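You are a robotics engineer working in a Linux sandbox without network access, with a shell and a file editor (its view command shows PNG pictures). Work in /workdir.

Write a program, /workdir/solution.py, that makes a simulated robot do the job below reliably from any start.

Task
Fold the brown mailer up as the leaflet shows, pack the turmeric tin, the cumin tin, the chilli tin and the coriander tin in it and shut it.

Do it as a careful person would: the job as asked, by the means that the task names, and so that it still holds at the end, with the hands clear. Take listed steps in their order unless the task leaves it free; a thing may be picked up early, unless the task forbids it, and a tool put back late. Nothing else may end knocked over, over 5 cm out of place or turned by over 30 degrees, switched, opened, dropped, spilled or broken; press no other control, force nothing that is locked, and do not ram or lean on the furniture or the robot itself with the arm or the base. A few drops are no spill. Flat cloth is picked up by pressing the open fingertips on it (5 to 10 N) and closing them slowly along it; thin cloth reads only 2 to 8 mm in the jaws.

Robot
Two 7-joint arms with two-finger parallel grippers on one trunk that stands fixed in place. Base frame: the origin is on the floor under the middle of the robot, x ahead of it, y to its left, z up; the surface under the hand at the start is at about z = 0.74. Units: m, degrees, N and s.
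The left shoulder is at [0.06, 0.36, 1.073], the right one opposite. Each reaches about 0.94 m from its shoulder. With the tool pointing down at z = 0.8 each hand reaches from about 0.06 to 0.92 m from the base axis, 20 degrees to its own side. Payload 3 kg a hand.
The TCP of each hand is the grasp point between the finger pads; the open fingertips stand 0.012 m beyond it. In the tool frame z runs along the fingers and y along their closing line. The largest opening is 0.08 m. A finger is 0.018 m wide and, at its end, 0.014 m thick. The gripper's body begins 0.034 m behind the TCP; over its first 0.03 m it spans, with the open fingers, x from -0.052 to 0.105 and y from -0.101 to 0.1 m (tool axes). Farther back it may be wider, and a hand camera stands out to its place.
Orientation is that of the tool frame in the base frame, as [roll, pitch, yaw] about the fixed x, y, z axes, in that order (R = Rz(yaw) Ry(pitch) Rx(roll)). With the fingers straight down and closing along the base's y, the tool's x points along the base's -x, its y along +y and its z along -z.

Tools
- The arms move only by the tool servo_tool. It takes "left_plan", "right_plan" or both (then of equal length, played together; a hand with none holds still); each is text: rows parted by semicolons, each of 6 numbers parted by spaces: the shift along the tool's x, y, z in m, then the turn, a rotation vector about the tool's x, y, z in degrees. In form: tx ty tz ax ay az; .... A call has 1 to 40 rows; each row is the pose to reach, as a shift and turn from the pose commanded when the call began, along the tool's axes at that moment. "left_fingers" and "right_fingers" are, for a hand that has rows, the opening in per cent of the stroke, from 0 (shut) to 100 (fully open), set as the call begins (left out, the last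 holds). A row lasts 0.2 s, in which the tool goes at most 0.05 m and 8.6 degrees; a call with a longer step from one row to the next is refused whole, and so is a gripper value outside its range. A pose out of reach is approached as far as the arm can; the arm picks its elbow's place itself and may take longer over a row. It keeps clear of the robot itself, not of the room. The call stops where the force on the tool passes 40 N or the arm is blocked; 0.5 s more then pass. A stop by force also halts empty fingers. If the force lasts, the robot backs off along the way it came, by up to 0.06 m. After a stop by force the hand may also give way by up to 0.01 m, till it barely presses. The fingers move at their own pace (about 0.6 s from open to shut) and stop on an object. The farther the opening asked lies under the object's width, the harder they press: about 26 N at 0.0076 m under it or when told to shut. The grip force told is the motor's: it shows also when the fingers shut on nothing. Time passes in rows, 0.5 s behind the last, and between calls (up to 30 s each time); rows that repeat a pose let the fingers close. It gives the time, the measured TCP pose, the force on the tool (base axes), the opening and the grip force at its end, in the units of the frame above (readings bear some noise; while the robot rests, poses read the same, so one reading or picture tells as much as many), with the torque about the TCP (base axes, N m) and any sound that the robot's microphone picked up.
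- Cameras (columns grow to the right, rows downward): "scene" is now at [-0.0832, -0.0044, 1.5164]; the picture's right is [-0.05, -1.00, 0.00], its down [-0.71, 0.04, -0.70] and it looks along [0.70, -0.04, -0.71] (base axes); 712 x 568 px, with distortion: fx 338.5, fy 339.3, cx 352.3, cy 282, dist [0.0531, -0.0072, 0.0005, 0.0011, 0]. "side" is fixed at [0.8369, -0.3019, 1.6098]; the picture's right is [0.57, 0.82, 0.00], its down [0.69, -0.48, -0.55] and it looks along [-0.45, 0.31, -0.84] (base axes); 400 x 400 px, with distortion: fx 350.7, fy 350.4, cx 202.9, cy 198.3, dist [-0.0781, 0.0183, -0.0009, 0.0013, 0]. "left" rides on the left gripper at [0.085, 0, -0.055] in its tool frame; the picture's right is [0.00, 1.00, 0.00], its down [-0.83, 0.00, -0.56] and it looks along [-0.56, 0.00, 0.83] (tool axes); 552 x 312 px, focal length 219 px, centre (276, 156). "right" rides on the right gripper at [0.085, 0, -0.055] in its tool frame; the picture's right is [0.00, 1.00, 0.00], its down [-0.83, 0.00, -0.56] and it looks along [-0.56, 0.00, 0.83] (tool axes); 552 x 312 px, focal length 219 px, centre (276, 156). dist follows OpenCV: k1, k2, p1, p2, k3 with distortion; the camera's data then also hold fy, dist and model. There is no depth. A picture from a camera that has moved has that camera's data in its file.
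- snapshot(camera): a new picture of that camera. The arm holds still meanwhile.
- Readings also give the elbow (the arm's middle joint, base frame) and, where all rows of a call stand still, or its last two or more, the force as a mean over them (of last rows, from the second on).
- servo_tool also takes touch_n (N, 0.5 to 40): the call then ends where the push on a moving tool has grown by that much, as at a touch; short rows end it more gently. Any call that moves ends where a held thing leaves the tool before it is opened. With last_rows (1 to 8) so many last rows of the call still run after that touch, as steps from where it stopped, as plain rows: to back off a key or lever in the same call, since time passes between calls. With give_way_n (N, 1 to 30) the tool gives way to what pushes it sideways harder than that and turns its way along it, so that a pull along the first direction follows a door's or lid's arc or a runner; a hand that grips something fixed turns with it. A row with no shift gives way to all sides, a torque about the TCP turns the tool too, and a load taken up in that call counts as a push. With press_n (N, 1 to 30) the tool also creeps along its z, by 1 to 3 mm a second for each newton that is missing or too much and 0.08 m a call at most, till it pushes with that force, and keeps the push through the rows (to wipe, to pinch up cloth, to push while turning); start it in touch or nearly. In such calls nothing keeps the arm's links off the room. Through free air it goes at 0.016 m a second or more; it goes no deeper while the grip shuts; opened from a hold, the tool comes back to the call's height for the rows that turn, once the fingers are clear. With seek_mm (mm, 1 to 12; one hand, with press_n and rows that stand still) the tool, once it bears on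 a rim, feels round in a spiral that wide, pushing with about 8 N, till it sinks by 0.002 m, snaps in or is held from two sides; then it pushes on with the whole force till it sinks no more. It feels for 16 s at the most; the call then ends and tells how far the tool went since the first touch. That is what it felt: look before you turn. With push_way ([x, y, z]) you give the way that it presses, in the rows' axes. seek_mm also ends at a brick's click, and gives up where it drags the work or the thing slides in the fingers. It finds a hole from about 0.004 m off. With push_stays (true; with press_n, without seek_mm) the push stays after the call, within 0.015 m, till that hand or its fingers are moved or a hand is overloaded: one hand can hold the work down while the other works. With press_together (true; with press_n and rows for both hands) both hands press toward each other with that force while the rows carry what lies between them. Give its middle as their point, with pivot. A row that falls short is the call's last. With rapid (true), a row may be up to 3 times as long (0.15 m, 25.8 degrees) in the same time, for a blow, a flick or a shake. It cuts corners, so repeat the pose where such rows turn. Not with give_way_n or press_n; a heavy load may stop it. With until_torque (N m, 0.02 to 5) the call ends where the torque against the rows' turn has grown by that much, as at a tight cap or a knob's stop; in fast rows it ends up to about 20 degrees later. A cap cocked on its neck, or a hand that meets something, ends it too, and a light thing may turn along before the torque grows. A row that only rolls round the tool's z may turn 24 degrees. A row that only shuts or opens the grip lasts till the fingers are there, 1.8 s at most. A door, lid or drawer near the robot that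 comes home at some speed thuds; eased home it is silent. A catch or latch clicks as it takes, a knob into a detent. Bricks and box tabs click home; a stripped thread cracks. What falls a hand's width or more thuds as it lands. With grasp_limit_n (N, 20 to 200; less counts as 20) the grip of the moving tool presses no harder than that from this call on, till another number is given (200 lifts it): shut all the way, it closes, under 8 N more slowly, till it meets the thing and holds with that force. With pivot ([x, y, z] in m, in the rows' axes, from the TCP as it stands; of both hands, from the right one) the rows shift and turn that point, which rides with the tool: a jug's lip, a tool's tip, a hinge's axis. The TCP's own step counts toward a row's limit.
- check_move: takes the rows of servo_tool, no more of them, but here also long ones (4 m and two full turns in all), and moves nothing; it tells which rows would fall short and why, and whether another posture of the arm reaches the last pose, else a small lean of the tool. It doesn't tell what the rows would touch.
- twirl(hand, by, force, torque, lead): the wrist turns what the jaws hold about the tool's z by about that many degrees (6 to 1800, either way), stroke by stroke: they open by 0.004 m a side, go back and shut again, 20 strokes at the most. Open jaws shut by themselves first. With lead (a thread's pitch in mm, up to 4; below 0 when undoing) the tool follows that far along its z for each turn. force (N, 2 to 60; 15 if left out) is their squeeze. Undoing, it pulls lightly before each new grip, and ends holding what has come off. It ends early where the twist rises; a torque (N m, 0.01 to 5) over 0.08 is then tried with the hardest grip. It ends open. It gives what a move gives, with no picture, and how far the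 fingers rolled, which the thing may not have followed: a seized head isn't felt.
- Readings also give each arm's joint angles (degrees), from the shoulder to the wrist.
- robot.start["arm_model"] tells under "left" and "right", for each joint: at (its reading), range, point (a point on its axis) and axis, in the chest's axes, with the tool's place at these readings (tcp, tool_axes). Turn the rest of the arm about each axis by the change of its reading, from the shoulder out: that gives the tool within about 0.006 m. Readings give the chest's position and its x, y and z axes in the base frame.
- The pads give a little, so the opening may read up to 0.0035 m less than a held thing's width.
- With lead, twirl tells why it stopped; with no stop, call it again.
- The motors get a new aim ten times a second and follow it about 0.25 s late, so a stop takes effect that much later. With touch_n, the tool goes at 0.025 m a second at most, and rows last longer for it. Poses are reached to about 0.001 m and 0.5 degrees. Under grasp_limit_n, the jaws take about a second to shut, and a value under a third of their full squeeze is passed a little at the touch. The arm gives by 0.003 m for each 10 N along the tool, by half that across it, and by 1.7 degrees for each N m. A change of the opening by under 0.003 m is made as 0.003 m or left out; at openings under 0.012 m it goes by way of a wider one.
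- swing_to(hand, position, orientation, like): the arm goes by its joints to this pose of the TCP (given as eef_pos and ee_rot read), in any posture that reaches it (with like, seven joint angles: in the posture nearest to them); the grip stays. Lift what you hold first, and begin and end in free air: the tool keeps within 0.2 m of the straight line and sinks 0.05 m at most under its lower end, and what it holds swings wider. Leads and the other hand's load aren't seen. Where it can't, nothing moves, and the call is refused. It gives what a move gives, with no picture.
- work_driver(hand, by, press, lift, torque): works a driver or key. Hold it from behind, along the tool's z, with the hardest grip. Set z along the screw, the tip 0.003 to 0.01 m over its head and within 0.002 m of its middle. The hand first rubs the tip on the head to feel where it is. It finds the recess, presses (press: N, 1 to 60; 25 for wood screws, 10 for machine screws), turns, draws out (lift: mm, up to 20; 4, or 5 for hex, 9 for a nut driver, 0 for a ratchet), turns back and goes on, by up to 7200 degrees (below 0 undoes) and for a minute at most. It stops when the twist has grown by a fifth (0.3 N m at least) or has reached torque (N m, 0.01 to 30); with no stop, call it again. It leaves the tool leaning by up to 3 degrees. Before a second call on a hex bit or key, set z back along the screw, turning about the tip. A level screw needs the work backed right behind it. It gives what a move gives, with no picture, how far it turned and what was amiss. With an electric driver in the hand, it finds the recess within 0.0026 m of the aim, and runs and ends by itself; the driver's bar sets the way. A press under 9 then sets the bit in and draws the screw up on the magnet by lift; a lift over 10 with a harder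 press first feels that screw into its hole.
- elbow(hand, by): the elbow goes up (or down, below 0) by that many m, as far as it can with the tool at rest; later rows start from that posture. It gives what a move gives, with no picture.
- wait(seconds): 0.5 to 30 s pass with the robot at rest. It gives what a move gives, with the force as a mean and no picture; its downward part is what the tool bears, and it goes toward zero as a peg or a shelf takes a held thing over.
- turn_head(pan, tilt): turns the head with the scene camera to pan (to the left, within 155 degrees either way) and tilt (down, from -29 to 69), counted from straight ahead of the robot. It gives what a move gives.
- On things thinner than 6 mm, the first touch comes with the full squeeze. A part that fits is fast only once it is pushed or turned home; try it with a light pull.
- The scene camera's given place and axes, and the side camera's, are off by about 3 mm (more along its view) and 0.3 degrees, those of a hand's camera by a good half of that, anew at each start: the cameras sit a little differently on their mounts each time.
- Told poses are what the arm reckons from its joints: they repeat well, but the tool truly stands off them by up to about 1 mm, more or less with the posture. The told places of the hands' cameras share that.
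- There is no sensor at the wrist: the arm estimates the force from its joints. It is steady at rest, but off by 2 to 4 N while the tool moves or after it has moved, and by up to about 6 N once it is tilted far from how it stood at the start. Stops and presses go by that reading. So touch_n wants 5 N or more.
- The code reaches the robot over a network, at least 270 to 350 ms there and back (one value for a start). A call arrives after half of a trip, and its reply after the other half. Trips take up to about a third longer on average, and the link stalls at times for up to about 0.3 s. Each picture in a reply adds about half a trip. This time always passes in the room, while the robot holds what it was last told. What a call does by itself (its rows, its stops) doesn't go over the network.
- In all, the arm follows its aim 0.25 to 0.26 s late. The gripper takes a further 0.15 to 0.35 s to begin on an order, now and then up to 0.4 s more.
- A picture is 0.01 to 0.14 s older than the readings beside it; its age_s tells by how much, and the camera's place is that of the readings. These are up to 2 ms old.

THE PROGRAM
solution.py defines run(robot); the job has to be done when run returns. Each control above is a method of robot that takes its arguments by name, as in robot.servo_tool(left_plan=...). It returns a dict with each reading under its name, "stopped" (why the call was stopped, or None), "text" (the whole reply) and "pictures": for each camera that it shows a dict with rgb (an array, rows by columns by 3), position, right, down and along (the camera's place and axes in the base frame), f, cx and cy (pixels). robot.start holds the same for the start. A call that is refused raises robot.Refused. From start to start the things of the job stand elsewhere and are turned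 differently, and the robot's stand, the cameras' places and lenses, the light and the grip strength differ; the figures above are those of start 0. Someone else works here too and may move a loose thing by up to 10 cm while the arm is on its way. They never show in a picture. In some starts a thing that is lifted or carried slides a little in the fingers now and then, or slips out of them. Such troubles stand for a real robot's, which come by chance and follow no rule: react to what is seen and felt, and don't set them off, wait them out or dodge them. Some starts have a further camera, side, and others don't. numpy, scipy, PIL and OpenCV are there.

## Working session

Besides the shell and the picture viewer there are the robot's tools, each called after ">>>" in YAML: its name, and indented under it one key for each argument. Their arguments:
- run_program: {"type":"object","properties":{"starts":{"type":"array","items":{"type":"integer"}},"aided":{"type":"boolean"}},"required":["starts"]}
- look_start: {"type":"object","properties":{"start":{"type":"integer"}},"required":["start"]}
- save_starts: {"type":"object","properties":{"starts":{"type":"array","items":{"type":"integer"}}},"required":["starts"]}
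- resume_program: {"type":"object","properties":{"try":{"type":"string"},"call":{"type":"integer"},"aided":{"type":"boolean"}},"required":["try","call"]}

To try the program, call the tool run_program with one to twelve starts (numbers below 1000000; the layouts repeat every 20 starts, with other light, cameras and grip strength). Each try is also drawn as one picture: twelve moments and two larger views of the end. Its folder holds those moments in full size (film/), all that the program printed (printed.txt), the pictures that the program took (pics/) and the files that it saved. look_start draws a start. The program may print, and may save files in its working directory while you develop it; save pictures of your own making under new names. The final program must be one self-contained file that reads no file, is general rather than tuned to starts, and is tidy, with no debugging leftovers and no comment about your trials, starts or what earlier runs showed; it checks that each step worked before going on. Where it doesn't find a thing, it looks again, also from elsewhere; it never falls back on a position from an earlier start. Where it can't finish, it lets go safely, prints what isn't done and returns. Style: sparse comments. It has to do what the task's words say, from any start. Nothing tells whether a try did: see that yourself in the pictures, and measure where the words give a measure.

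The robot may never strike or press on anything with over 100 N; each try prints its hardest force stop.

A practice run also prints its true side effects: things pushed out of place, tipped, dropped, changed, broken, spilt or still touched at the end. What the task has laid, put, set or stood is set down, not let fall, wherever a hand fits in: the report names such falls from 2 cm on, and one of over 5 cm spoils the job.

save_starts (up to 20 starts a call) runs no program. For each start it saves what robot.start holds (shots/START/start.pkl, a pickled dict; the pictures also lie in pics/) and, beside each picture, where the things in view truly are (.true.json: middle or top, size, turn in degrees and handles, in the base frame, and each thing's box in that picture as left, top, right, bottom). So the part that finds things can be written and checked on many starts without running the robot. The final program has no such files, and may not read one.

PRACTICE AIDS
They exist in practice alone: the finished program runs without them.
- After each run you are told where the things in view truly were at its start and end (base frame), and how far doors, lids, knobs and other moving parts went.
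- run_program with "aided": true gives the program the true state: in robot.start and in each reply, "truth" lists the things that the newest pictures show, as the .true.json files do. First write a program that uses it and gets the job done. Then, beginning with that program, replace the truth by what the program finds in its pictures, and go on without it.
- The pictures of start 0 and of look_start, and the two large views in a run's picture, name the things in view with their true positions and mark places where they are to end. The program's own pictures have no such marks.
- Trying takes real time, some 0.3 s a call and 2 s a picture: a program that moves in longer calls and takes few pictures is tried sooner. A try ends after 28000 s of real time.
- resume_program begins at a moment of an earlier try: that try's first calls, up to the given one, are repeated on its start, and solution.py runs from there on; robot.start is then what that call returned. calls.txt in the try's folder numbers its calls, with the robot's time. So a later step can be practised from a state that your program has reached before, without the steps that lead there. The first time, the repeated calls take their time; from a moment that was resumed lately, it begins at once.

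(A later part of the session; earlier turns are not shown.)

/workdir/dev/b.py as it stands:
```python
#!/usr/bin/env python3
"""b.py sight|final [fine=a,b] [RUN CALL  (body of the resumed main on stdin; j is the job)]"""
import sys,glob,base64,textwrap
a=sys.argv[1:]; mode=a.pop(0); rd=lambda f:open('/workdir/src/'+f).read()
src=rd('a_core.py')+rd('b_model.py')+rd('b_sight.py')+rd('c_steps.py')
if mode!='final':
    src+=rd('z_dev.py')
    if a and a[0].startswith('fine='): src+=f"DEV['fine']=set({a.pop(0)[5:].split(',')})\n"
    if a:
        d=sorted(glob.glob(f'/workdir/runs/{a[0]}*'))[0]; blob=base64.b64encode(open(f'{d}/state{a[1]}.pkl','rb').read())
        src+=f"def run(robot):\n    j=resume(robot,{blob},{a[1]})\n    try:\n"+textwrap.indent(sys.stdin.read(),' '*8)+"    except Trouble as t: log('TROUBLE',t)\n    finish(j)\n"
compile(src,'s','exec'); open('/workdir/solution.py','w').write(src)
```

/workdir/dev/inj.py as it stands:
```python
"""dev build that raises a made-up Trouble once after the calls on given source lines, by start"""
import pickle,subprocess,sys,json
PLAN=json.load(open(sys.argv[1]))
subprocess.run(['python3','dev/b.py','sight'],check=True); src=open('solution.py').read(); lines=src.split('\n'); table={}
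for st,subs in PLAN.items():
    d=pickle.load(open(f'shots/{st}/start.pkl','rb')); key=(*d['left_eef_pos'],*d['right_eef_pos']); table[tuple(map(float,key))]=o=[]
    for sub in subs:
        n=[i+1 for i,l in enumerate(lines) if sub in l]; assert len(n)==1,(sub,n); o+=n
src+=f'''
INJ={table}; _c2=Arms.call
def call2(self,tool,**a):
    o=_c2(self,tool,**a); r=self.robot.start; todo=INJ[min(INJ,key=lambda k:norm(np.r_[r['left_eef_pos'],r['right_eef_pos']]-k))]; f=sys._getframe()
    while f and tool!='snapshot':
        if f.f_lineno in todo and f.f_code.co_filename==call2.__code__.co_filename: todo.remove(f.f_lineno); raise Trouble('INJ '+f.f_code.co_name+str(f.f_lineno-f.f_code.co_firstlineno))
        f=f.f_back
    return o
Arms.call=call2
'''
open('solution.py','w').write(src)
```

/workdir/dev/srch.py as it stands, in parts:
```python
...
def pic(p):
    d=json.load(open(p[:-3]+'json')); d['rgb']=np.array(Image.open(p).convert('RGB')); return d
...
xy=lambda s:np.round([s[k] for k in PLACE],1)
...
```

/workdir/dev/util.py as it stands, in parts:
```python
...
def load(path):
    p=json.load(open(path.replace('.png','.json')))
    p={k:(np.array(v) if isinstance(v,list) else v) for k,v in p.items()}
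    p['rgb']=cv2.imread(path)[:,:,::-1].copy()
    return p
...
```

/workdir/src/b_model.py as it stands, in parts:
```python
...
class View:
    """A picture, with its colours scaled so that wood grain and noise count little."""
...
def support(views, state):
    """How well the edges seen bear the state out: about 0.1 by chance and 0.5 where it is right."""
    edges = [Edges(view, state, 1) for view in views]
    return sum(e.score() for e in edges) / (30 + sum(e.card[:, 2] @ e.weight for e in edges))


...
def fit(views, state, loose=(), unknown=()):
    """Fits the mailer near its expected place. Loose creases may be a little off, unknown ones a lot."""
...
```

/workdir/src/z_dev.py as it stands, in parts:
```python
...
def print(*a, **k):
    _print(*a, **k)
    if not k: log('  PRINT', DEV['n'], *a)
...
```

>>> run_program:
  starts: [301,302,303,305,306,308]
  aided: true

```text
start 301: the program ran to its end; ended at 1244 s after 568 calls; force stops 0; side effects: none; picture: runs/097_start301/film.png
truly, at the start (base frame, m): brown mailer middle [0.427, -0.111, 0.741], turned -103.0 degrees; turmeric tin middle [0.488, 0.155, 0.753], turned -29.0 degrees; brown mailer inside top [0.431, -0.112, 0.743], turned -103.0 degrees; cumin tin middle [0.599, 0.285, 0.753], turned -70.0 degrees; chilli tin middle [0.505, -0.33, 0.753], turned 70.0 degrees; coriander tin middle [0.74, -0.344, 0.753], turned -21.0 degrees; leaflet middle [0.784, -0.07, 0.887], turned -90.0 degrees; brown mailer right back ear middle [0.48, -0.24, 0.741], turned to 0.0 degrees (shut 90.0, open 0.0); brown mailer right inner wall middle [0.387, -0.289, 0.741], turned to 0.0 degrees (shut 90.0, open 0.0); brown mailer right lid wing middle [0.563, -0.246, 0.741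], turned to 0.0 degrees (shut 90.0, open 0.0); brown mailer left inner wall middle [0.467, 0.066, 0.741], turned to 0.0 degrees (shut 90.0, open 0.0); brown mailer left lid wing middle [0.607, -0.047, 0.741], turned to 0.0 degrees (shut 90.0, open 0.0); brown mailer right wall top middle [0.393, -0.259, 0.741], turned to 0.0 degrees (shut 90.0, open 0.0); brown mailer left back ear middle [0.53, -0.018, 0.741], turned to 0.0 degrees (shut 90.0, open 0.0); leaflet middle [0.931, 0.215, 0.885], turned 90.0 degrees; brown mailer right outer wall middle [0.4, -0.229, 0.741], turned to -0.0 degrees (shut 90.0, open 0.0)
truly, at the end (base frame, m): brown mailer middle [0.506, 0.003, 0.741], turned -87.0 degrees; turmeric tin middle [0.486, 0.033, 0.756], turned 4.0 degrees; brown mailer inside top [0.51, 0.004, 0.743], turned -87.0 degrees; cumin tin middle [0.532, 0.036, 0.756], turned -30.0 degrees; chilli tin middle [0.49, -0.027, 0.756], turned 43.0 degrees; coriander tin middle [0.534, -0.024, 0.756], turned -53.0 degrees; brown mailer left wall top middle [0.502, 0.093, 0.796], turned to 90.9 degrees (shut 90.0, open 0.0); brown mailer right wall top middle [0.511, -0.087, 0.797], turned to 90.3 degrees (shut 90.0, open 0.0); brown mailer left outer wall middle [0.502, 0.097, 0.769], turned to 89.5 degrees (shut 90.0, open 0.0); brown mailer left back ear middle [0.532, 0.095, 0.767], turned to 89.5 degrees (shut 90.0, open 0.0); brown mailer right outer wall middle [0.511, -0.09, 0.769], turned to 89.5 degrees (shut 90.0, open 0.0); brown mailer left lid wing middle [0.502, 0.086, 0.776], turned to 88.8 degrees (shut 90.0, open 0.0); brown mailer left inner wall middle [0.502, 0.09, 0.769], turned to 88.4 degrees (shut 90.0, open 0.0); brown mailer left front ear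 middle [0.471, 0.092, 0.768], turned to 89.5 degrees (shut 90.0, open 0.0); brown mailer right front ear middle [0.48, -0.088, 0.768], turned to 89.5 degrees (shut 90.0, open 0.0); brown mailer right lid wing middle [0.51, -0.079, 0.776], turned to 88.8 degrees (shut 90.0, open 0.0)
truly, parts that move: brown mailer right back ear turns from 90 (shut) to 0 (open) degrees: 0 at the start, -1.2 to 126.7 on the way, 89.5 at the end; brown mailer right inner wall turns from 90 (shut) to 0 (open) degrees: 0 at the start, 0 to 109.8 on the way, 89 at the end; brown mailer right lid wing turns from 90 (shut) to 0 (open) degrees: 0 at the start, -0.3 to 162.8 on the way, 88.8 at the end; brown mailer left inner wall turns from 90 (shut) to 0 (open) degrees: 0 at the start, 0 to 108.4 on the way, 88.4 at the end; brown mailer left lid wing turns from 90 (shut) to 0 (open) degrees: 0 at the start, 0 to 172 on the way, 88.8 at the end; brown mailer right wall top turns from 90 (shut) to 0 (open) degrees: 0 at the start, 0 to 95.7 on the way, 90.3 at the end; brown mailer left back ear turns from 90 (shut) to 0 (open) degrees: 0 at the start, -3.9 to 127.2 on the way, 89.5 at the end; brown mailer right outer wall turns from 90 (shut) to 0 (open) degrees: -0 at the start, -0 to 90.5 on the way, 89.5 at the end
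Starting again on the back wall: INJ lower_base2
Starting again on the right side wall: INJ roll_side22

start 302: the program ran to its end; ended at 831 s after 318 calls; force stops 0; side effects: none; picture: runs/097_start302/film.png
truly, at the start (base frame, m): brown mailer middle [0.437, -0.029, 0.741], turned -69.0 degrees; turmeric tin middle [0.637, 0.194, 0.753], turned -175.0 degrees; brown mailer inside top [0.441, -0.028, 0.743], turned -69.0 degrees; cumin tin middle [0.678, 0.316, 0.753], turned -153.0 degrees; chilli tin middle [0.443, -0.312, 0.753], turned -141.0 degrees; coriander tin middle [0.567, -0.274, 0.753], turned 99.0 degrees; brown mailer right inner wall middle [0.501, -0.2, 0.741], turned to 0.0 degrees (shut 90.0, open 0.0); brown mailer right wall top middle [0.491, -0.172, 0.741], turned to 0.0 degrees (shut 90.0, open 0.0); brown mailer right outer wall middle [0.48, -0.143, 0.741], turned to -0.0 degrees (shut 90.0, open 0.0); brown mailer right back ear middle [0.552, -0.108, 0.741], turned to 0.0 degrees (shut 90.0, open 0.0); brown mailer left lid wing middle [0.553, 0.123, 0.741], turned to 0.0 degrees (shut 90.0, open 0.0); brown mailer right front ear middle [0.402, -0.164, 0.741], turned to -0.0 degrees (shut 90.0, open 0.0); brown mailer right lid wing middle [0.625, -0.068, 0.741], turned to 0.0 degrees (shut 90.0, open 0.0); brown mailer left back ear middle [0.472, 0.105, 0.741], turned to 0.0 degrees (shut 90.0, open 0.0); brown mailer tuck flap middle [0.66, 0.054, 0.741], turned to -0.0 degrees (shut 90.0, open 0.0); brown mailer lid middle [0.588, 0.027, 0.741], turned to -0.0 degrees (shut 90.0, open 0.0)
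truly, at the end (base frame, m): brown mailer middle [0.491, 0.286, 0.788], turned -57.0 degrees; turmeric tin middle [0.636, 0.391, 0.753], turned -160.0 degrees; brown mailer inside top [0.494, 0.288, 0.785], turned -57.0 degrees; cumin tin middle [0.711, 0.315, 0.753], turned -154.0 degrees; chilli tin middle [0.664, -0.371, 0.753], turned -156.0 degrees; coriander tin middle [0.663, -0.291, 0.753], turned 84.0 degrees; brown mailer front wall middle [0.483, 0.28, 0.856], turned to 69.9 degrees (shut 90.0, open 0.0); brown mailer right front ear middle [0.547, 0.213, 0.84], turned to 85.8 degrees (shut 90.0, open 0.0); brown mailer left front ear middle [0.447, 0.367, 0.84], turned to 84.5 degrees (shut 90.0, open 0.0); brown mailer right outer wall middle [0.565, 0.195, 0.795], turned to 33.2 degrees (shut 90.0, open 0.0); brown mailer right back ear middle [0.585, 0.232, 0.768], turned to 73.1 degrees (shut 90.0, open 0.0); brown mailer right wall top middle [0.592, 0.182, 0.804], turned to 1.5 degrees (shut 90.0, open 0.0); brown mailer back wall middle [0.537, 0.316, 0.746], turned to 69.7 degrees (shut 90.0, open 0.0); brown mailer right inner wall middle [0.618, 0.169, 0.813], turned to 1.0 degrees (shut 90.0, open 0.0); brown mailer left back ear middle [0.479, 0.394, 0.769], turned to 72.8 degrees (shut 90.0, open 0.0); brown mailer lid middle [0.602, 0.359, 0.762], turned to 1.4 degrees (shut 90.0, open 0.0)
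truly, parts that move: brown mailer right inner wall turns from 90 (shut) to 0 (open) degrees: 0 at the start, 0 to 6 on the way, 1 at the end; brown mailer right wall top turns from 90 (shut) to 0 (open) degrees: 0 at the start, 0 to 7.6 on the way, 1.5 at the end; brown mailer right outer wall turns from 90 (shut) to 0 (open) degrees: -0 at the start, -0 to 73.8 on the way, 33.2 at the end; brown mailer right back ear turns from 90 (shut) to 0 (open) degrees: 0 at the start, -1.2 to 126.1 on the way, 73.1 at the end; brown mailer left lid wing turns from 90 (shut) to 0 (open) degrees: 0 at the start, 0 to 0.5 on the way, 0.3 at the end; brown mailer right front ear turns from 90 (shut) to 0 (open) degrees: -0 at the start, -19.3 to 159.7 on the way, 85.8 at the end; brown mailer right lid wing turns from 90 (shut) to 0 (open) degrees: 0 at the start, -0.1 to 0.1 on the way, -0.1 at the end; brown mailer left back ear turns from 90 (shut) to 0 (open) degrees: 0 at the start, -3.9 to 125.3 on the way, 72.8 at the end
Starting again on the back wall: INJ bend_back5
Starting again on the right side wall: INJ roll_side23
Not done, with all that follows it: the mailer was not found again

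start 303: the program ran to its end; ended at 1184 s after 554 calls; force stops 1, the hardest at 64 N; side effects: none; picture: runs/097_start303/film.png
truly, at the start (base frame, m): brown mailer middle [0.397, 0.011, 0.741], turned -87.0 degrees; turmeric tin middle [0.555, 0.264, 0.753], turned 118.0 degrees; brown mailer inside top [0.401, 0.011, 0.743], turned -87.0 degrees; cumin tin middle [0.665, 0.342, 0.753], turned -86.0 degrees; chilli tin middle [0.583, -0.301, 0.753], turned -149.0 degrees; coriander tin middle [0.676, -0.28, 0.753], turned -151.0 degrees; brown mailer left lid wing middle [0.555, 0.12, 0.741], turned to 0.0 degrees (shut 90.0, open 0.0); brown mailer left back ear middle [0.472, 0.128, 0.741], turned to 0.0 degrees (shut 90.0, open 0.0); brown mailer right lid wing middle [0.564, -0.084, 0.741], turned to 0.0 degrees (shut 90.0, open 0.0); brown mailer left inner wall middle [0.389, 0.193, 0.741], turned to 0.0 degrees (shut 90.0, open 0.0); brown mailer right back ear middle [0.482, -0.099, 0.741], turned to 0.0 degrees (shut 90.0, open 0.0); brown mailer left wall top middle [0.391, 0.162, 0.741], turned to 0.0 degrees (shut 90.0, open 0.0); leaflet middle [0.781, 0.02, 0.887], turned -90.0 degrees; brown mailer right inner wall middle [0.405, -0.171, 0.741], turned to 0.0 degrees (shut 90.0, open 0.0); brown mailer left outer wall middle [0.392, 0.132, 0.741], turned to -0.0 degrees (shut 90.0, open 0.0); brown mailer right wall top middle [0.404, -0.141, 0.741], turned to 0.0 degrees (shut 90.0, open 0.0)
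truly, at the end (base frame, m): brown mailer middle [0.506, 0.003, 0.741], turned -88.0 degrees; turmeric tin middle [0.53, 0.035, 0.756], turned 129.0 degrees; brown mailer inside top [0.51, 0.003, 0.743], turned -88.0 degrees; cumin tin middle [0.486, 0.033, 0.756], turned -66.0 degrees; chilli tin middle [0.487, -0.027, 0.756], turned -177.0 degrees; coriander tin middle [0.533, -0.023, 0.756], turned -143.0 degrees; brown mailer left wall top middle [0.502, 0.093, 0.796], turned to 91.1 degrees (shut 90.0, open 0.0); brown mailer right wall top middle [0.51, -0.087, 0.797], turned to 90.1 degrees (shut 90.0, open 0.0); brown mailer left outer wall middle [0.502, 0.097, 0.769], turned to 89.5 degrees (shut 90.0, open 0.0); brown mailer left back ear middle [0.532, 0.094, 0.767], turned to 89.5 degrees (shut 90.0, open 0.0); brown mailer right outer wall middle [0.51, -0.09, 0.769], turned to 89.5 degrees (shut 90.0, open 0.0); brown mailer left lid wing middle [0.503, 0.085, 0.776], turned to 88.8 degrees (shut 90.0, open 0.0); brown mailer left inner wall middle [0.503, 0.089, 0.769], turned to 88.1 degrees (shut 90.0, open 0.0); brown mailer left front ear middle [0.472, 0.092, 0.768], turned to 89.5 degrees (shut 90.0, open 0.0); brown mailer right back ear middle [0.539, -0.086, 0.767], turned to 89.5 degrees (shut 90.0, open 0.0); brown mailer right inner wall middle [0.51, -0.083, 0.77], turned to 89.2 degrees (shut 90.0, open 0.0)
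truly, parts that move: brown mailer left lid wing turns from 90 (shut) to 0 (open) degrees: 0 at the start, 0 to 172 on the way, 88.8 at the end; brown mailer left back ear turns from 90 (shut) to 0 (open) degrees: 0 at the start, -3.7 to 126.6 on the way, 89.5 at the end; brown mailer right lid wing turns from 90 (shut) to 0 (open) degrees: 0 at the start, 0 to 163.4 on the way, 88.8 at the end; brown mailer left inner wall turns from 90 (shut) to 0 (open) degrees: 0 at the start, 0 to 104.1 on the way, 88.1 at the end; brown mailer right back ear turns from 90 (shut) to 0 (open) degrees: 0 at the start, -1.2 to 125.5 on the way, 89.5 at the end; brown mailer left wall top turns from 90 (shut) to 0 (open) degrees: 0 at the start, -0.1 to 98.5 on the way, 91.1 at the end; brown mailer right inner wall turns from 90 (shut) to 0 (open) degrees: 0 at the start, 0 to 110.1 on the way, 89.2 at the end; brown mailer left outer wall turns from 90 (shut) to 0 (open) degrees: -0 at the start, -0.1 to 90.5 on the way, 89.5 at the end
Starting again on the back wall: INJ bend_back7
Starting again on the back wall: stopped in row 9 (left hand): the force on the tool passed its limit at 64 N (the readings are from after the stop); the commanded pose is now the measured one
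Starting again on the right side wall: INJ roll_side27

start 305: the program ran to its end; ended at 694 s after 298 calls; force stops 0; side effects: none; picture: runs/097_start305/film.png
truly, at the start (base frame, m): brown mailer middle [0.503, -0.003, 0.741], turned -68.0 degrees; turmeric tin middle [0.523, 0.265, 0.753], turned -58.0 degrees; brown mailer inside top [0.507, -0.001, 0.743], turned -68.0 degrees; cumin tin middle [0.729, 0.201, 0.753], turned -92.0 degrees; chilli tin middle [0.509, -0.301, 0.753], turned -46.0 degrees; coriander tin middle [0.702, -0.249, 0.753], turned 69.0 degrees; brown mailer left back ear middle [0.536, 0.133, 0.741], turned to 0.0 degrees (shut 90.0, open 0.0); brown mailer left lid wing middle [0.616, 0.152, 0.741], turned to 0.0 degrees (shut 90.0, open 0.0); brown mailer right inner wall middle [0.571, -0.172, 0.741], turned to 0.0 degrees (shut 90.0, open 0.0); brown mailer left inner wall middle [0.436, 0.167, 0.741], turned to 0.0 degrees (shut 90.0, open 0.0); brown mailer left wall top middle [0.447, 0.138, 0.741], turned to 0.0 degrees (shut 90.0, open 0.0); brown mailer right wall top middle [0.56, -0.144, 0.741], turned to 0.0 degrees (shut 90.0, open 0.0); brown mailer left outer wall middle [0.459, 0.11, 0.741], turned to -0.0 degrees (shut 90.0, open 0.0); brown mailer right outer wall middle [0.548, -0.115, 0.741], turned to -0.0 degrees (shut 90.0, open 0.0); brown mailer right back ear middle [0.62, -0.078, 0.741], turned to 0.0 degrees (shut 90.0, open 0.0); brown mailer lid middle [0.653, 0.057, 0.741], turned to -0.0 degrees (shut 90.0, open 0.0)
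truly, at the end (base frame, m): brown mailer middle [0.406, -0.046, 0.762], turned -94.0 degrees; turmeric tin middle [0.717, 0.37, 0.753], turned -38.0 degrees; brown mailer inside top [0.41, -0.047, 0.762], turned -94.0 degrees; cumin tin middle [0.718, 0.289, 0.753], turned -77.0 degrees; chilli tin middle [0.716, -0.371, 0.753], turned -61.0 degrees; coriander tin middle [0.716, -0.29, 0.753], turned 55.0 degrees; brown mailer right inner wall middle [0.393, -0.228, 0.762], turned to -0.0 degrees (shut 90.0, open 0.0); brown mailer right back ear middle [0.474, -0.165, 0.742], turned to 0.0 degrees (shut 90.0, open 0.0); brown mailer right lid wing middle [0.557, -0.159, 0.742], turned to 0.1 degrees (shut 90.0, open 0.0); brown mailer right wall top middle [0.395, -0.198, 0.762], turned to 0.0 degrees (shut 90.0, open 0.0); brown mailer right outer wall middle [0.397, -0.167, 0.762], turned to 0.1 degrees (shut 90.0, open 0.0); brown mailer left inner wall middle [0.418, 0.135, 0.761], turned to -0.1 degrees (shut 90.0, open 0.0); brown mailer right front ear middle [0.352, -0.156, 0.807], turned to -6.8 degrees (shut 90.0, open 0.0); brown mailer left wall top middle [0.416, 0.105, 0.761], turned to -0.6 degrees (shut 90.0, open 0.0); brown mailer left outer wall middle [0.414, 0.074, 0.762], turned to -0.3 degrees (shut 90.0, open 0.0); brown mailer left back ear middle [0.49, 0.062, 0.742], turned to 0.7 degrees (shut 90.0, open 0.0)
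truly, parts that move: brown mailer left back ear turns from 90 (shut) to 0 (open) degrees: 0 at the start, 0 to 0.7 on the way, 0.7 at the end; brown mailer left lid wing turns from 90 (shut) to 0 (open) degrees: 0 at the start, 0 to 0.7 on the way, 0.7 at the end; brown mailer right inner wall turns from 90 (shut) to 0 (open) degrees: 0 at the start, 0 to 0 on the way, -0 at the end; brown mailer left inner wall turns from 90 (shut) to 0 (open) degrees: 0 at the start, -0.1 to 0.2 on the way, -0.1 at the end; brown mailer left wall top turns from 90 (shut) to 0 (open) degrees: 0 at the start, -0.6 to 0.3 on the way, -0.6 at the end; brown mailer right wall top turns from 90 (shut) to 0 (open) degrees: 0 at the start, 0 to 0.1 on the way, 0 at the end; brown mailer left outer wall turns from 90 (shut) to 0 (open) degrees: -0 at the start, -0.3 to 5.2 on the way, -0.3 at the end; brown mailer right outer wall turns from 90 (shut) to 0 (open) degrees: -0 at the start, -0 to 0.1 on the way, 0.1 at the end
Starting again on the front wall: INJ raise_front14
Starting again on the back wall: INJ push_back12
Starting again on the back wall: the front wall is not in the jaws
Starting again on the back wall: the front wall is not in the jaws
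Starting again on the back wall: the front wall is not in the jaws
Starting again on the back wall: the front wall is not in the jaws
Not done, with all that follows it: the back wall

start 306: the program ran to its end; ended at 1304 s after 620 calls; force stops 2, the hardest at 40 N; side effects: none; picture: runs/097_start306/film.png
truly, at the start (base frame, m): brown mailer middle [0.38, -0.076, 0.741], turned -113.0 degrees; turmeric tin middle [0.514, 0.264, 0.753], turned -75.0 degrees; brown mailer inside top [0.384, -0.078, 0.743], turned -113.0 degrees; cumin tin middle [0.578, 0.197, 0.753], turned -108.0 degrees; chilli tin middle [0.354, -0.324, 0.753], turned -56.0 degrees; coriander tin middle [0.632, -0.281, 0.753], turned -102.0 degrees; brown mailer left inner wall middle [0.45, 0.092, 0.741], turned to 0.0 degrees (shut 90.0, open 0.0); brown mailer left wall top middle [0.439, 0.064, 0.741], turned to 0.0 degrees (shut 90.0, open 0.0); leaflet middle [0.731, -0.03, 0.887], turned -90.0 degrees; brown mailer left back ear middle [0.498, -0.002, 0.741], turned to 0.0 degrees (shut 90.0, open 0.0); brown mailer left outer wall middle [0.427, 0.035, 0.741], turned to -0.0 degrees (shut 90.0, open 0.0); brown mailer right lid wing middle [0.491, -0.233, 0.741], turned to 0.0 degrees (shut 90.0, open 0.0); brown mailer left lid wing middle [0.569, -0.044, 0.741], turned to 0.0 degrees (shut 90.0, open 0.0); brown mailer tuck flap middle [0.6, -0.168, 0.741], turned to -0.0 degrees (shut 90.0, open 0.0); brown mailer left front ear middle [0.35, 0.059, 0.741], turned to -0.0 degrees (shut 90.0, open 0.0); leaflet middle [0.882, -0.275, 0.885], turned 90.0 degrees
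truly, at the end (base frame, m): brown mailer middle [0.484, 0.008, 0.741], turned -83.0 degrees; turmeric tin middle [0.459, 0.034, 0.756], turned -38.0 degrees; brown mailer inside top [0.488, 0.008, 0.743], turned -83.0 degrees; cumin tin middle [0.506, 0.042, 0.756], turned -71.0 degrees; chilli tin middle [0.468, -0.027, 0.756], turned -79.0 degrees; coriander tin middle [0.512, -0.019, 0.756], turned -117.0 degrees; brown mailer left wall top middle [0.474, 0.097, 0.796], turned to 91.4 degrees (shut 90.0, open 0.0); brown mailer left back ear middle [0.503, 0.101, 0.767], turned to 89.5 degrees (shut 90.0, open 0.0); brown mailer right wall top middle [0.494, -0.082, 0.797], turned to 90.1 degrees (shut 90.0, open 0.0); brown mailer left outer wall middle [0.473, 0.101, 0.769], turned to 89.5 degrees (shut 90.0, open 0.0); brown mailer left inner wall middle [0.474, 0.094, 0.769], turned to 87.8 degrees (shut 90.0, open 0.0); brown mailer left lid wing middle [0.475, 0.09, 0.775], turned to 88.8 degrees (shut 90.0, open 0.0); brown mailer right outer wall middle [0.495, -0.085, 0.769], turned to 89.5 degrees (shut 90.0, open 0.0); brown mailer left front ear middle [0.443, 0.094, 0.768], turned to 89.5 degrees (shut 90.0, open 0.0); brown mailer right back ear middle [0.524, -0.078, 0.767], turned to 89.5 degrees (shut 90.0, open 0.0); brown mailer right front ear middle [0.464, -0.085, 0.768], turned to 89.5 degrees (shut 90.0, open 0.0)
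truly, parts that move: brown mailer left inner wall turns from 90 (shut) to 0 (open) degrees: 0 at the start, 0 to 108.8 on the way, 87.8 at the end; brown mailer left wall top turns from 90 (shut) to 0 (open) degrees: 0 at the start, -0.1 to 99.3 on the way, 91.4 at the end; brown mailer left back ear turns from 90 (shut) to 0 (open) degrees: 0 at the start, -4.3 to 124 on the way, 89.5 at the end; brown mailer left outer wall turns from 90 (shut) to 0 (open) degrees: -0 at the start, -0.2 to 90.5 on the way, 89.5 at the end; brown mailer right lid wing turns from 90 (shut) to 0 (open) degrees: 0 at the start, -0.8 to 162.6 on the way, 88.8 at the end; brown mailer left lid wing turns from 90 (shut) to 0 (open) degrees: 0 at the start, 0 to 172 on the way, 88.8 at the end; brown mailer tuck flap turns from 90 (shut) to 0 (open) degrees: -0 at the start, -0.7 to 115.4 on the way, 88.9 at the end; brown mailer left front ear turns from 90 (shut) to 0 (open) degrees: -0 at the start, -27.9 to 157.4 on the way, 89.5 at the end
Starting again on the front wall: INJ raise_front17
Starting again on the front wall: stopped in row 12 (left hand): the force on the tool passed its limit at 40 N (the readings are from after the stop); the commanded pose is now the measured one
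Starting again on the back wall: INJ push_back13
Starting again on the left side wall: stopped in row 3 (left hand): the force on the tool passed its limit at 40 N (the readings are from after the stop); the commanded pose is now the measured one
Starting again on shutting the lid: INJ ease_wing8

start 308: the program ran to its end; ended at 1299 s after 597 calls; force stops 0; side effects: none; picture: runs/097_start308/film.png
truly, at the start (base frame, m): brown mailer middle [0.36, -0.059, 0.741], turned -74.0 degrees; turmeric tin middle [0.498, 0.28, 0.753], turned 157.0 degrees; brown mailer inside top [0.363, -0.058, 0.743], turned -74.0 degrees; cumin tin middle [0.472, 0.191, 0.753], turned 104.0 degrees; chilli tin middle [0.506, -0.215, 0.753], turned -12.0 degrees; coriander tin middle [0.645, -0.335, 0.753], turned -128.0 degrees; leaflet middle [0.735, -0.014, 0.887], turned -89.0 degrees; brown mailer right inner wall middle [0.409, -0.235, 0.741], turned to 0.0 degrees (shut 90.0, open 0.0); brown mailer left lid wing middle [0.488, 0.083, 0.741], turned to 0.0 degrees (shut 90.0, open 0.0); brown mailer right wall top middle [0.401, -0.205, 0.741], turned to 0.0 degrees (shut 90.0, open 0.0); brown mailer right back ear middle [0.467, -0.147, 0.741], turned to 0.0 degrees (shut 90.0, open 0.0); brown mailer tuck flap middle [0.589, 0.005, 0.741], turned to -0.0 degrees (shut 90.0, open 0.0); brown mailer right lid wing middle [0.543, -0.114, 0.741], turned to 0.0 degrees (shut 90.0, open 0.0); brown mailer right outer wall middle [0.392, -0.176, 0.741], turned to -0.0 degrees (shut 90.0, open 0.0); brown mailer left back ear middle [0.406, 0.072, 0.741], turned to 0.0 degrees (shut 90.0, open 0.0); brown mailer lid middle [0.515, -0.016,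 0.741], turned to -0.0 degrees (shut 90.0, open 0.0)
truly, at the end (base frame, m): brown mailer middle [0.496, -0.001, 0.741], turned -89.0 degrees; turmeric tin middle [0.522, 0.033, 0.756], turned -151.0 degrees; brown mailer inside top [0.5, -0.001, 0.743], turned -89.0 degrees; cumin tin middle [0.476, 0.029, 0.756], turned 135.0 degrees; chilli tin middle [0.477, -0.032, 0.756], turned -44.0 degrees; coriander tin middle [0.522, -0.03, 0.756], turned -146.0 degrees; brown mailer right lid wing middle [0.528, -0.083, 0.848], turned to 87.2 degrees (shut 90.0, open 0.0); brown mailer left lid wing middle [0.526, 0.077, 0.848], turned to 102.8 degrees (shut 90.0, open 0.0); brown mailer right wall top middle [0.497, -0.091, 0.797], turned to 90.1 degrees (shut 90.0, open 0.0); brown mailer left wall top middle [0.495, 0.089, 0.797], turned to 90.4 degrees (shut 90.0, open 0.0); brown mailer right outer wall middle [0.497, -0.094, 0.769], turned to 89.5 degrees (shut 90.0, open 0.0); brown mailer left outer wall middle [0.495, 0.093, 0.769], turned to 89.5 degrees (shut 90.0, open 0.0); brown mailer right back ear middle [0.528, -0.091, 0.768], turned to 89.5 degrees (shut 90.0, open 0.0); brown mailer left back ear middle [0.525, 0.09, 0.768], turned to 89.5 degrees (shut 90.0, open 0.0); brown mailer right inner wall middle [0.497, -0.087, 0.77], turned to 89.2 degrees (shut 90.0, open 0.0); brown mailer left inner wall middle [0.495, 0.086, 0.769], turned to 88.8 degrees (shut 90.0, open 0.0)
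truly, parts that move: brown mailer right inner wall turns from 90 (shut) to 0 (open) degrees: 0 at the start, 0 to 109.9 on the way, 89.2 at the end; brown mailer left lid wing turns from 90 (shut) to 0 (open) degrees: 0 at the start, 0 to 172 on the way, 102.8 at the end; brown mailer right wall top turns from 90 (shut) to 0 (open) degrees: 0 at the start, 0 to 95.1 on the way, 90.1 at the end; brown mailer right back ear turns from 90 (shut) to 0 (open) degrees: 0 at the start, -1.3 to 125 on the way, 89.5 at the end; brown mailer tuck flap turns from 90 (shut) to 0 (open) degrees: -0 at the start, -1.6 to 111.8 on the way, 63.8 at the end; brown mailer right lid wing turns from 90 (shut) to 0 (open) degrees: 0 at the start, -0.1 to 163.1 on the way, 87.2 at the end; brown mailer right outer wall turns from 90 (shut) to 0 (open) degrees: -0 at the start, -0 to 90.5 on the way, 89.5 at the end; brown mailer left back ear turns from 90 (shut) to 0 (open) degrees: 0 at the start, -3.8 to 124.2 on the way, 89.5 at the end
Starting again on the back wall: INJ raise_back8
Starting again on the left wing and the tuck flap: INJ crease_tuck6
Starting again on the left wing and the tuck flap: the tuck flap is not in the jaws
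Starting again on the left wing and the tuck flap: the tuck flap is not in the jaws
Starting again on the left wing and the tuck flap: the tuck flap is not in the jaws
Starting again on the left wing and the tuck flap: the tuck flap is not in the jaws
Not done, with all that follows it: the left wing and the tuck flap
```

```bash
cd /workdir && cp dev/final_v3.py solution.py; for s in 302 303 305 306; do echo == $s; grep -A7 PRINT runs/097_start$s/log.txt | cut -c1-150 | sed 's/  */ /g' | head -42; done
```

```text
== 302
 PRINT 133 Starting again on the back wall: INJ bend_back5
 [135] withdraw+6 l F[0 2 0] w20.1 front=93 back=34 low=-0 SHORT 
133 withdraw t336 off[14.3 -0.5 0.2] front=86 back=16?
145 take_front r 65 t367 front=90 back=4
155 carry 378 t369 back=12
162 let_go t383 F23 off[-1.5 -0.4 -0. ] front=83
165 push_back t437 F22 off[-4.2 -0.9 -0.8] back=80 lid=3
<175 back:80/80 lid:5/3 >
--
 PRINT 278 Starting again on the right side wall: INJ roll_side23
278 withdraw t652 off[ -8. 284.3 32.6] front=70 back=70 rbe=73 row=33 rwt=2 riw=1
TROUBLE the mailer was not found again
END [491. 286. 33.2] front=70 back=70 lid=1 tuck=2 lfe=84 lbe=73 low=0 lwt=-0 liw=0 llw=0 rfe=86 rbe=73 row=33 rwt=2 riw=1 rlw=-0 {'tur': [179, 9, 
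 PRINT 309 Not done, with all that follows it: the mailer was not found again
309 withdraw t831 off[-10.2 285.2 33.3] 
== 303
 PRINT 107 Starting again on the back wall: INJ bend_back7
107 withdraw t286 off[7.6 0.1 0.5] back=23? low=1
<123 err[4.4 0.3 0.3] >
119 take_front r 65 t317 front=90
129 carry 380 t319 back=20
 [134] raise_back+8 l F[0 1 3] w49.8 stopped in row 9 (left hand): the force on the tool passed its limit at 64 N (the readings are from after the
119 raise_back t324 
 PRINT 134 Starting again on the back wall: stopped in row 9 (left hand): the force on the tool passed its limit at 64 N (the readings are from after
134 withdraw t345 off[-4.9 -1.2 -1.4] front=82
<149 err[ 3.3 -0.1 0.3] >
145 take_front r 65 t375 front=90
162 let_go t390 F21 front=86
165 push_back t444 F23 off[-1.7 -0.8 -0.3] back=80 lid=3
<175 back:79/80 lid:5/3 >
145 raise_back t449 F23 
--
 PRINT 281 Starting again on the right side wall: INJ roll_side27
281 withdraw t659 off[ 2. 30.1 -2.3] front=86? rfe=85? rbe=74? row=51 rwt=38 riw=5
<296 row:0/51 rwt:0/38 >
<300 rfe:15/85 >
296 take_front l t679 off[-1.7 0.6 -0.4] front=90
<308 err[-0.5 1.6 -0.2] >
304 carry 500 0 t680 off[-0.5 1.6 -0.2] 
308 roll_side r t710 off[-0.4 1.6 -0. ] rfe=89 rbe=94 row=88 rwt=55 riw=61
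== 305
 PRINT 116 Starting again on the front wall: INJ raise_front14
116 withdraw t276 off[23. 6.8 1.2] front=24
<141 moved[-23.9 -10. -0.7] >
129 drag_to_edge t293 
<160 front:86/85 lfe:-7/-7 rfe:-8/-7 >
129 raise_front t372 front=85? lfe=-7 rfe=-7?
162 take_front r 65 t385 front=90
174 bend_back t427 F25 off[ 2. -0.3 -0.3] back=33
--
 PRINT 200 Starting again on the back wall: INJ push_back12
200 withdraw t478 off[-26.1 8.9 -4. ] back=21 lid=0
<215 front:38/85 lfe:3/-7 rfe:3/-7 err[3.2 0.1 0.1] >
211 take_front r 65 t504 off[3.2 0.1 0.1] 
211 raise_back t504 off[3.2 0.1 0.1] 
 PRINT 218 Starting again on the back wall: the front wall is not in the jaws
218 withdraw t524 off[3.2 0.3 0.1] 
<234 err[ 3.5 -0.1 0.2] >
230 take_front r 65 t550 off[ 3.5 -0.1 0.2] 
230 raise_back t550 off[ 3.5 -0.1 0.2] 
 PRINT 237 Starting again on the back wall: the front wall is not in the jaws
237 withdraw t568 off[3.6 0.1 0.2] 
<253 err[ 3.3 -0. 0.2] >
249 take_front r 65 t595 off[ 3.3 -0. 0.2] 
249 raise_back t595 off[ 3.3 -0. 0.2] 
 PRINT 256 Starting again on the back wall: the front wall is not in the jaws
256 withdraw t614 off[3.4 0.2 0.2] 
<272 err[3.3 0.1 0.2] >
268 take_front r 65 t641 off[3.3 0.1 0.2] 
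268 raise_back t641 off[3.3 0.1 0.2] 
 PRINT 275 Starting again on the back wall: the front wall is not in the jaws
275 withdraw t661 off[3.4 0.3 0.2] 
TROUBLE the back wall
END [405.7 -46. -4. ] front=85 back=21 lid=0 tuck=1 lfe=-7 lbe=1 low=-0 lwt=-1 liw=-0 llw=1 rfe=-7 rbe=0 row=0 rwt=0 riw=-0 rlw=0 {'tur': [282, 437,
 PRINT 290 Not done, with all that follows it: the back wall
290 withdraw t694 off[ 3.3 -0.3 0.1] 
== 306
 PRINT 104 Starting again on the front wall: INJ raise_front17
104 withdraw t251 F25 off[17.8 0.5 3.2] front=86? lfe=-9 rfe=-8?
<122 lfe:0/-9 rfe:0/-8 >
<130 moved[-21.7 5.4 -2. ] >
118 drag_to_edge t268 F35 
 [135] raise_front+12 l F[ 0 -2 0] w80.0 stopped in row 12 (left hand): the force on the tool passed its limit at 40 N (the readings are from aft
118 raise_front t285 F35 
 PRINT 135 Starting again on the front wall: stopped in row 12 (left hand): the force on the tool passed its limit at 40 N (the readings are from aft
135 withdraw t316 
149 drag_to_edge t316 
<168 front:86/87 lfe:-13/-13 rfe:-13/-13 >
149 raise_front t397 F22 lfe=-13 rfe=-13?
<175 lfe:-13/-13 rfe:-13/-13 >
171 take_front r 65 t409 front=90
183 bend_back t450 F25 off[ 2.5 -0.8 -0.5] back=34
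--
 PRINT 210 Starting again on the back wall: INJ push_back13
210 withdraw t506 off[ 5.9 3.8 -3.7] front=87 back=78 lid=0 lfe=-10 rfe=-10
224 take_front l t535 off[1.8 0.2 0.3] back=74
232 carry 483 0 t538 front=90
<248 rbe:76/75 >
221 fold_ear r back t568 rbe=75?
248 let_go t574 off[-3.3 -0.1 -0.1] 
<278 lbe:74/73 >
--
 PRINT 370 Starting again on the left side wall: stopped in row 3 (left hand): the force on the tool passed its limit at 40 N (the readings are from 
370 withdraw t813 off[ 5.3 -4.4 0.9] 
398 roll_side l t858 lfe=90 lbe=90 low=90 lwt=99 liw=11
410 let_go t862 off[-1.9 -0. -0.2] back=88
 [424] rock+3 l F[-5 4 25] w9.3 tab 87.0 1.4 tip 21.1 lwt=80 liw=100 click, click
415 lock_side l t907 F32 lwt=92 liw=88
<439 low:91/90 >
383 fold_side l t912 F32 
--
 PRINT 578 Starting again on shutting the lid: INJ ease_wing8
578 withdraw t1215 off[ 2.1 2.6 -1.1] 
595 ease_wing l t1242 
<603 llw:82/84 >
603 shut_lid l t1287 off[-8.4 4.5 5.3] back=91 lid=91 tuck=89
<617 lid:89/91 llw:82/89 moved[-9.8 2.9 5.1] >
592 shut t1300 llw=89
END [484. 7.7 6.8] front=89 back=91 lid=91 tuck=89 lfe=90 lbe=90 low=90 lwt=91 liw=88 llw=89 rfe=90 rbe=90 row=90 rwt=90 riw=89 rlw=89 {'tur': [-
```

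```bash
cd /workdir && cat dev/jl.py | head -12; grep -h "\[370\]" runs/097_start306/log.txt | cut -c1-120; python3 dev/jl.py 097_start306 365 370 | cut -c1-200; echo; python3 dev/jl.py 097_start302 277 285 | cut -c1-200; echo;  python3 dev/jl.py 097_start303 133 134 l | cut -c1-200; python3 dev/jl.py 097_start306 134 135 l | cut -c1-200
```

```text
#!/usr/bin/env python3
import sys,json,glob,numpy as np
r=sorted(glob.glob(f'/workdir/runs/{sys.argv[1]}*'))[0]; a,b=map(int,sys.argv[2:4]); hs=sys.argv[4] if sys.argv[4:] else 'lr'
for l in open(r+'/joints.jsonl'):
    d=json.loads(l)
    if a<=d['n']<=b: print(d['n'],*d['where'][:1],*[f"{h[0]}{np.round(np.array(d[h+'_eef_pos'])*1000-[0,0,752.4]).astype(int).tolist()} F{np.round(d[h+'_force']).astype(int).tolist()} w{d[h+'_width']*1000:.0f}".replace(', ',',') for h in('left','right') if h[0] in hs])
   [370] roll_side+19 l F[2 1 1] w9.9   stopped in row 3 (left hand): the force on the tool passed its limit at 40 N (th
368 roll_side+17 l[446,241,11] F[2,0,1] w0 r[428,-63,38] F[0,1,1] w3
369 roll_side+18 l[446,241,12] F[2,-1,0] w0 r[453,-63,76] F[-2,2,-1] w3
370 roll_side+19 l[445,239,3] F[2,1,1] w10 r[453,-63,76] F[-2,1,0] w3

277 roll_side+22 l[447,64,38] F[0,5,7] w3 r[466,-211,10] F[0,0,1] w0
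278 roll_side+23 l[447,64,38] F[2,3,8] w3 r[466,-130,85] F[-1,-1,0] w0
279 withdraw+4 l[447,64,38] F[1,2,-1] w23 r[466,-130,85] F[0,0,0] w0
280 withdraw+6 l[447,73,224] F[2,3,0] w23 r[466,-130,85] F[0,0,1] w0
281 withdraw+7 l[450,280,237] F[2,1,0] w23 r[467,-130,84] F[0,1,0] w0
282 withdraw+4 l[450,280,237] F[1,1,0] w23 r[467,-130,84] F[0,1,1] w20
283 withdraw+6 l[450,280,237] F[-1,1,0] w23 r[466,-153,227] F[0,2,0] w20
284 withdraw+7 l[450,280,237] F[0,2,0] w23 r[450,-281,239] F[0,1,-1] w20
285 withdraw+8 l[519,280,147] F[1,4,0] w23 r[449,-281,239] F[-1,0,0] w20

134 raise_back+8 l[382,162,3] F[0,1,3] w50
134 raise_front+11 l[522,268,61] F[-1,0,0] w0
135 raise_front+12 l[349,116,6] F[0,-2,0] w80
```

```bash
cd /workdir; cat > dev/tip2.py <<'EOF'
import sys; sys.path.insert(0,'dev')
from tins import *
run='runs/097_start305'; R_=[json.loads(l) for l in open(run+'/rec.jsonl')]
P=[p for p in sorted(glob.glob(run+'/pics/*.png')) if '/000_' not in p]
def V(n): return [View(r['cam'],pic(P[r['pic']-1]),None if r['cam']=='scene' else 1000*r['reply'][r['cam']+'_width']) for r in R_ if n-3<r['n']<=n]
st=pickle.load(open(run+'/state211.pkl','rb'))[0]; v=V(211); s=st['state']
f=lambda s:print(xy(s),{k:round(s[k]) for k in ['base']+st['loose']},round(support(v,s),3),[round(support([x],s),2) for x in v])
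f(s); t=fit(v,{**s,'front wall':85,'left front ear':-7,'right front ear':-7},st['loose']); f(t); print(st['usual'])
im=cv2.resize(v[0].lens['rgb'][200:420,180:560,::-1],None,fx=3,fy=3,interpolation=cv2.INTER_CUBIC); cv2.imwrite('/tmp/a.png',im)
EOF
python3 dev/tip2.py; python3 - <<'EOF'
import json,glob,numpy as np
o=[]
for f in glob.glob('/workdir/runs/076*/joints.jsonl'):
    for l in open(f):
        d=json.loads(l)
        for s,h in((1,'left'),(-1,'right')):
            e=np.linalg.norm(np.array(d[h+'_eef_pos'])*1000-[520,s*280,902.4])
            if e<15: o.append(e)
print(np.percentile(o,[50,90,99,99.9,100]).round(1))
EOF
```

```text
[402.2 -45.4  -4.2] {'base': 21, 'front wall': 37, 'back wall': 21, 'left front ear': 3, 'right front ear': 2} 0.484 [np.float64(0.42), np.float64(0.4), np.float64(0.43)]
[402.1 -45.5  -4.2] {'base': 21, 'front wall': 86, 'back wall': 22, 'left front ear': -7, 'right front ear': -7} 0.491 [np.float64(0.43), np.float64(0.4), np.float64(0.43)]
0.4864544812500524
[0.4 0.8 1.3 2.1 2.2]
```

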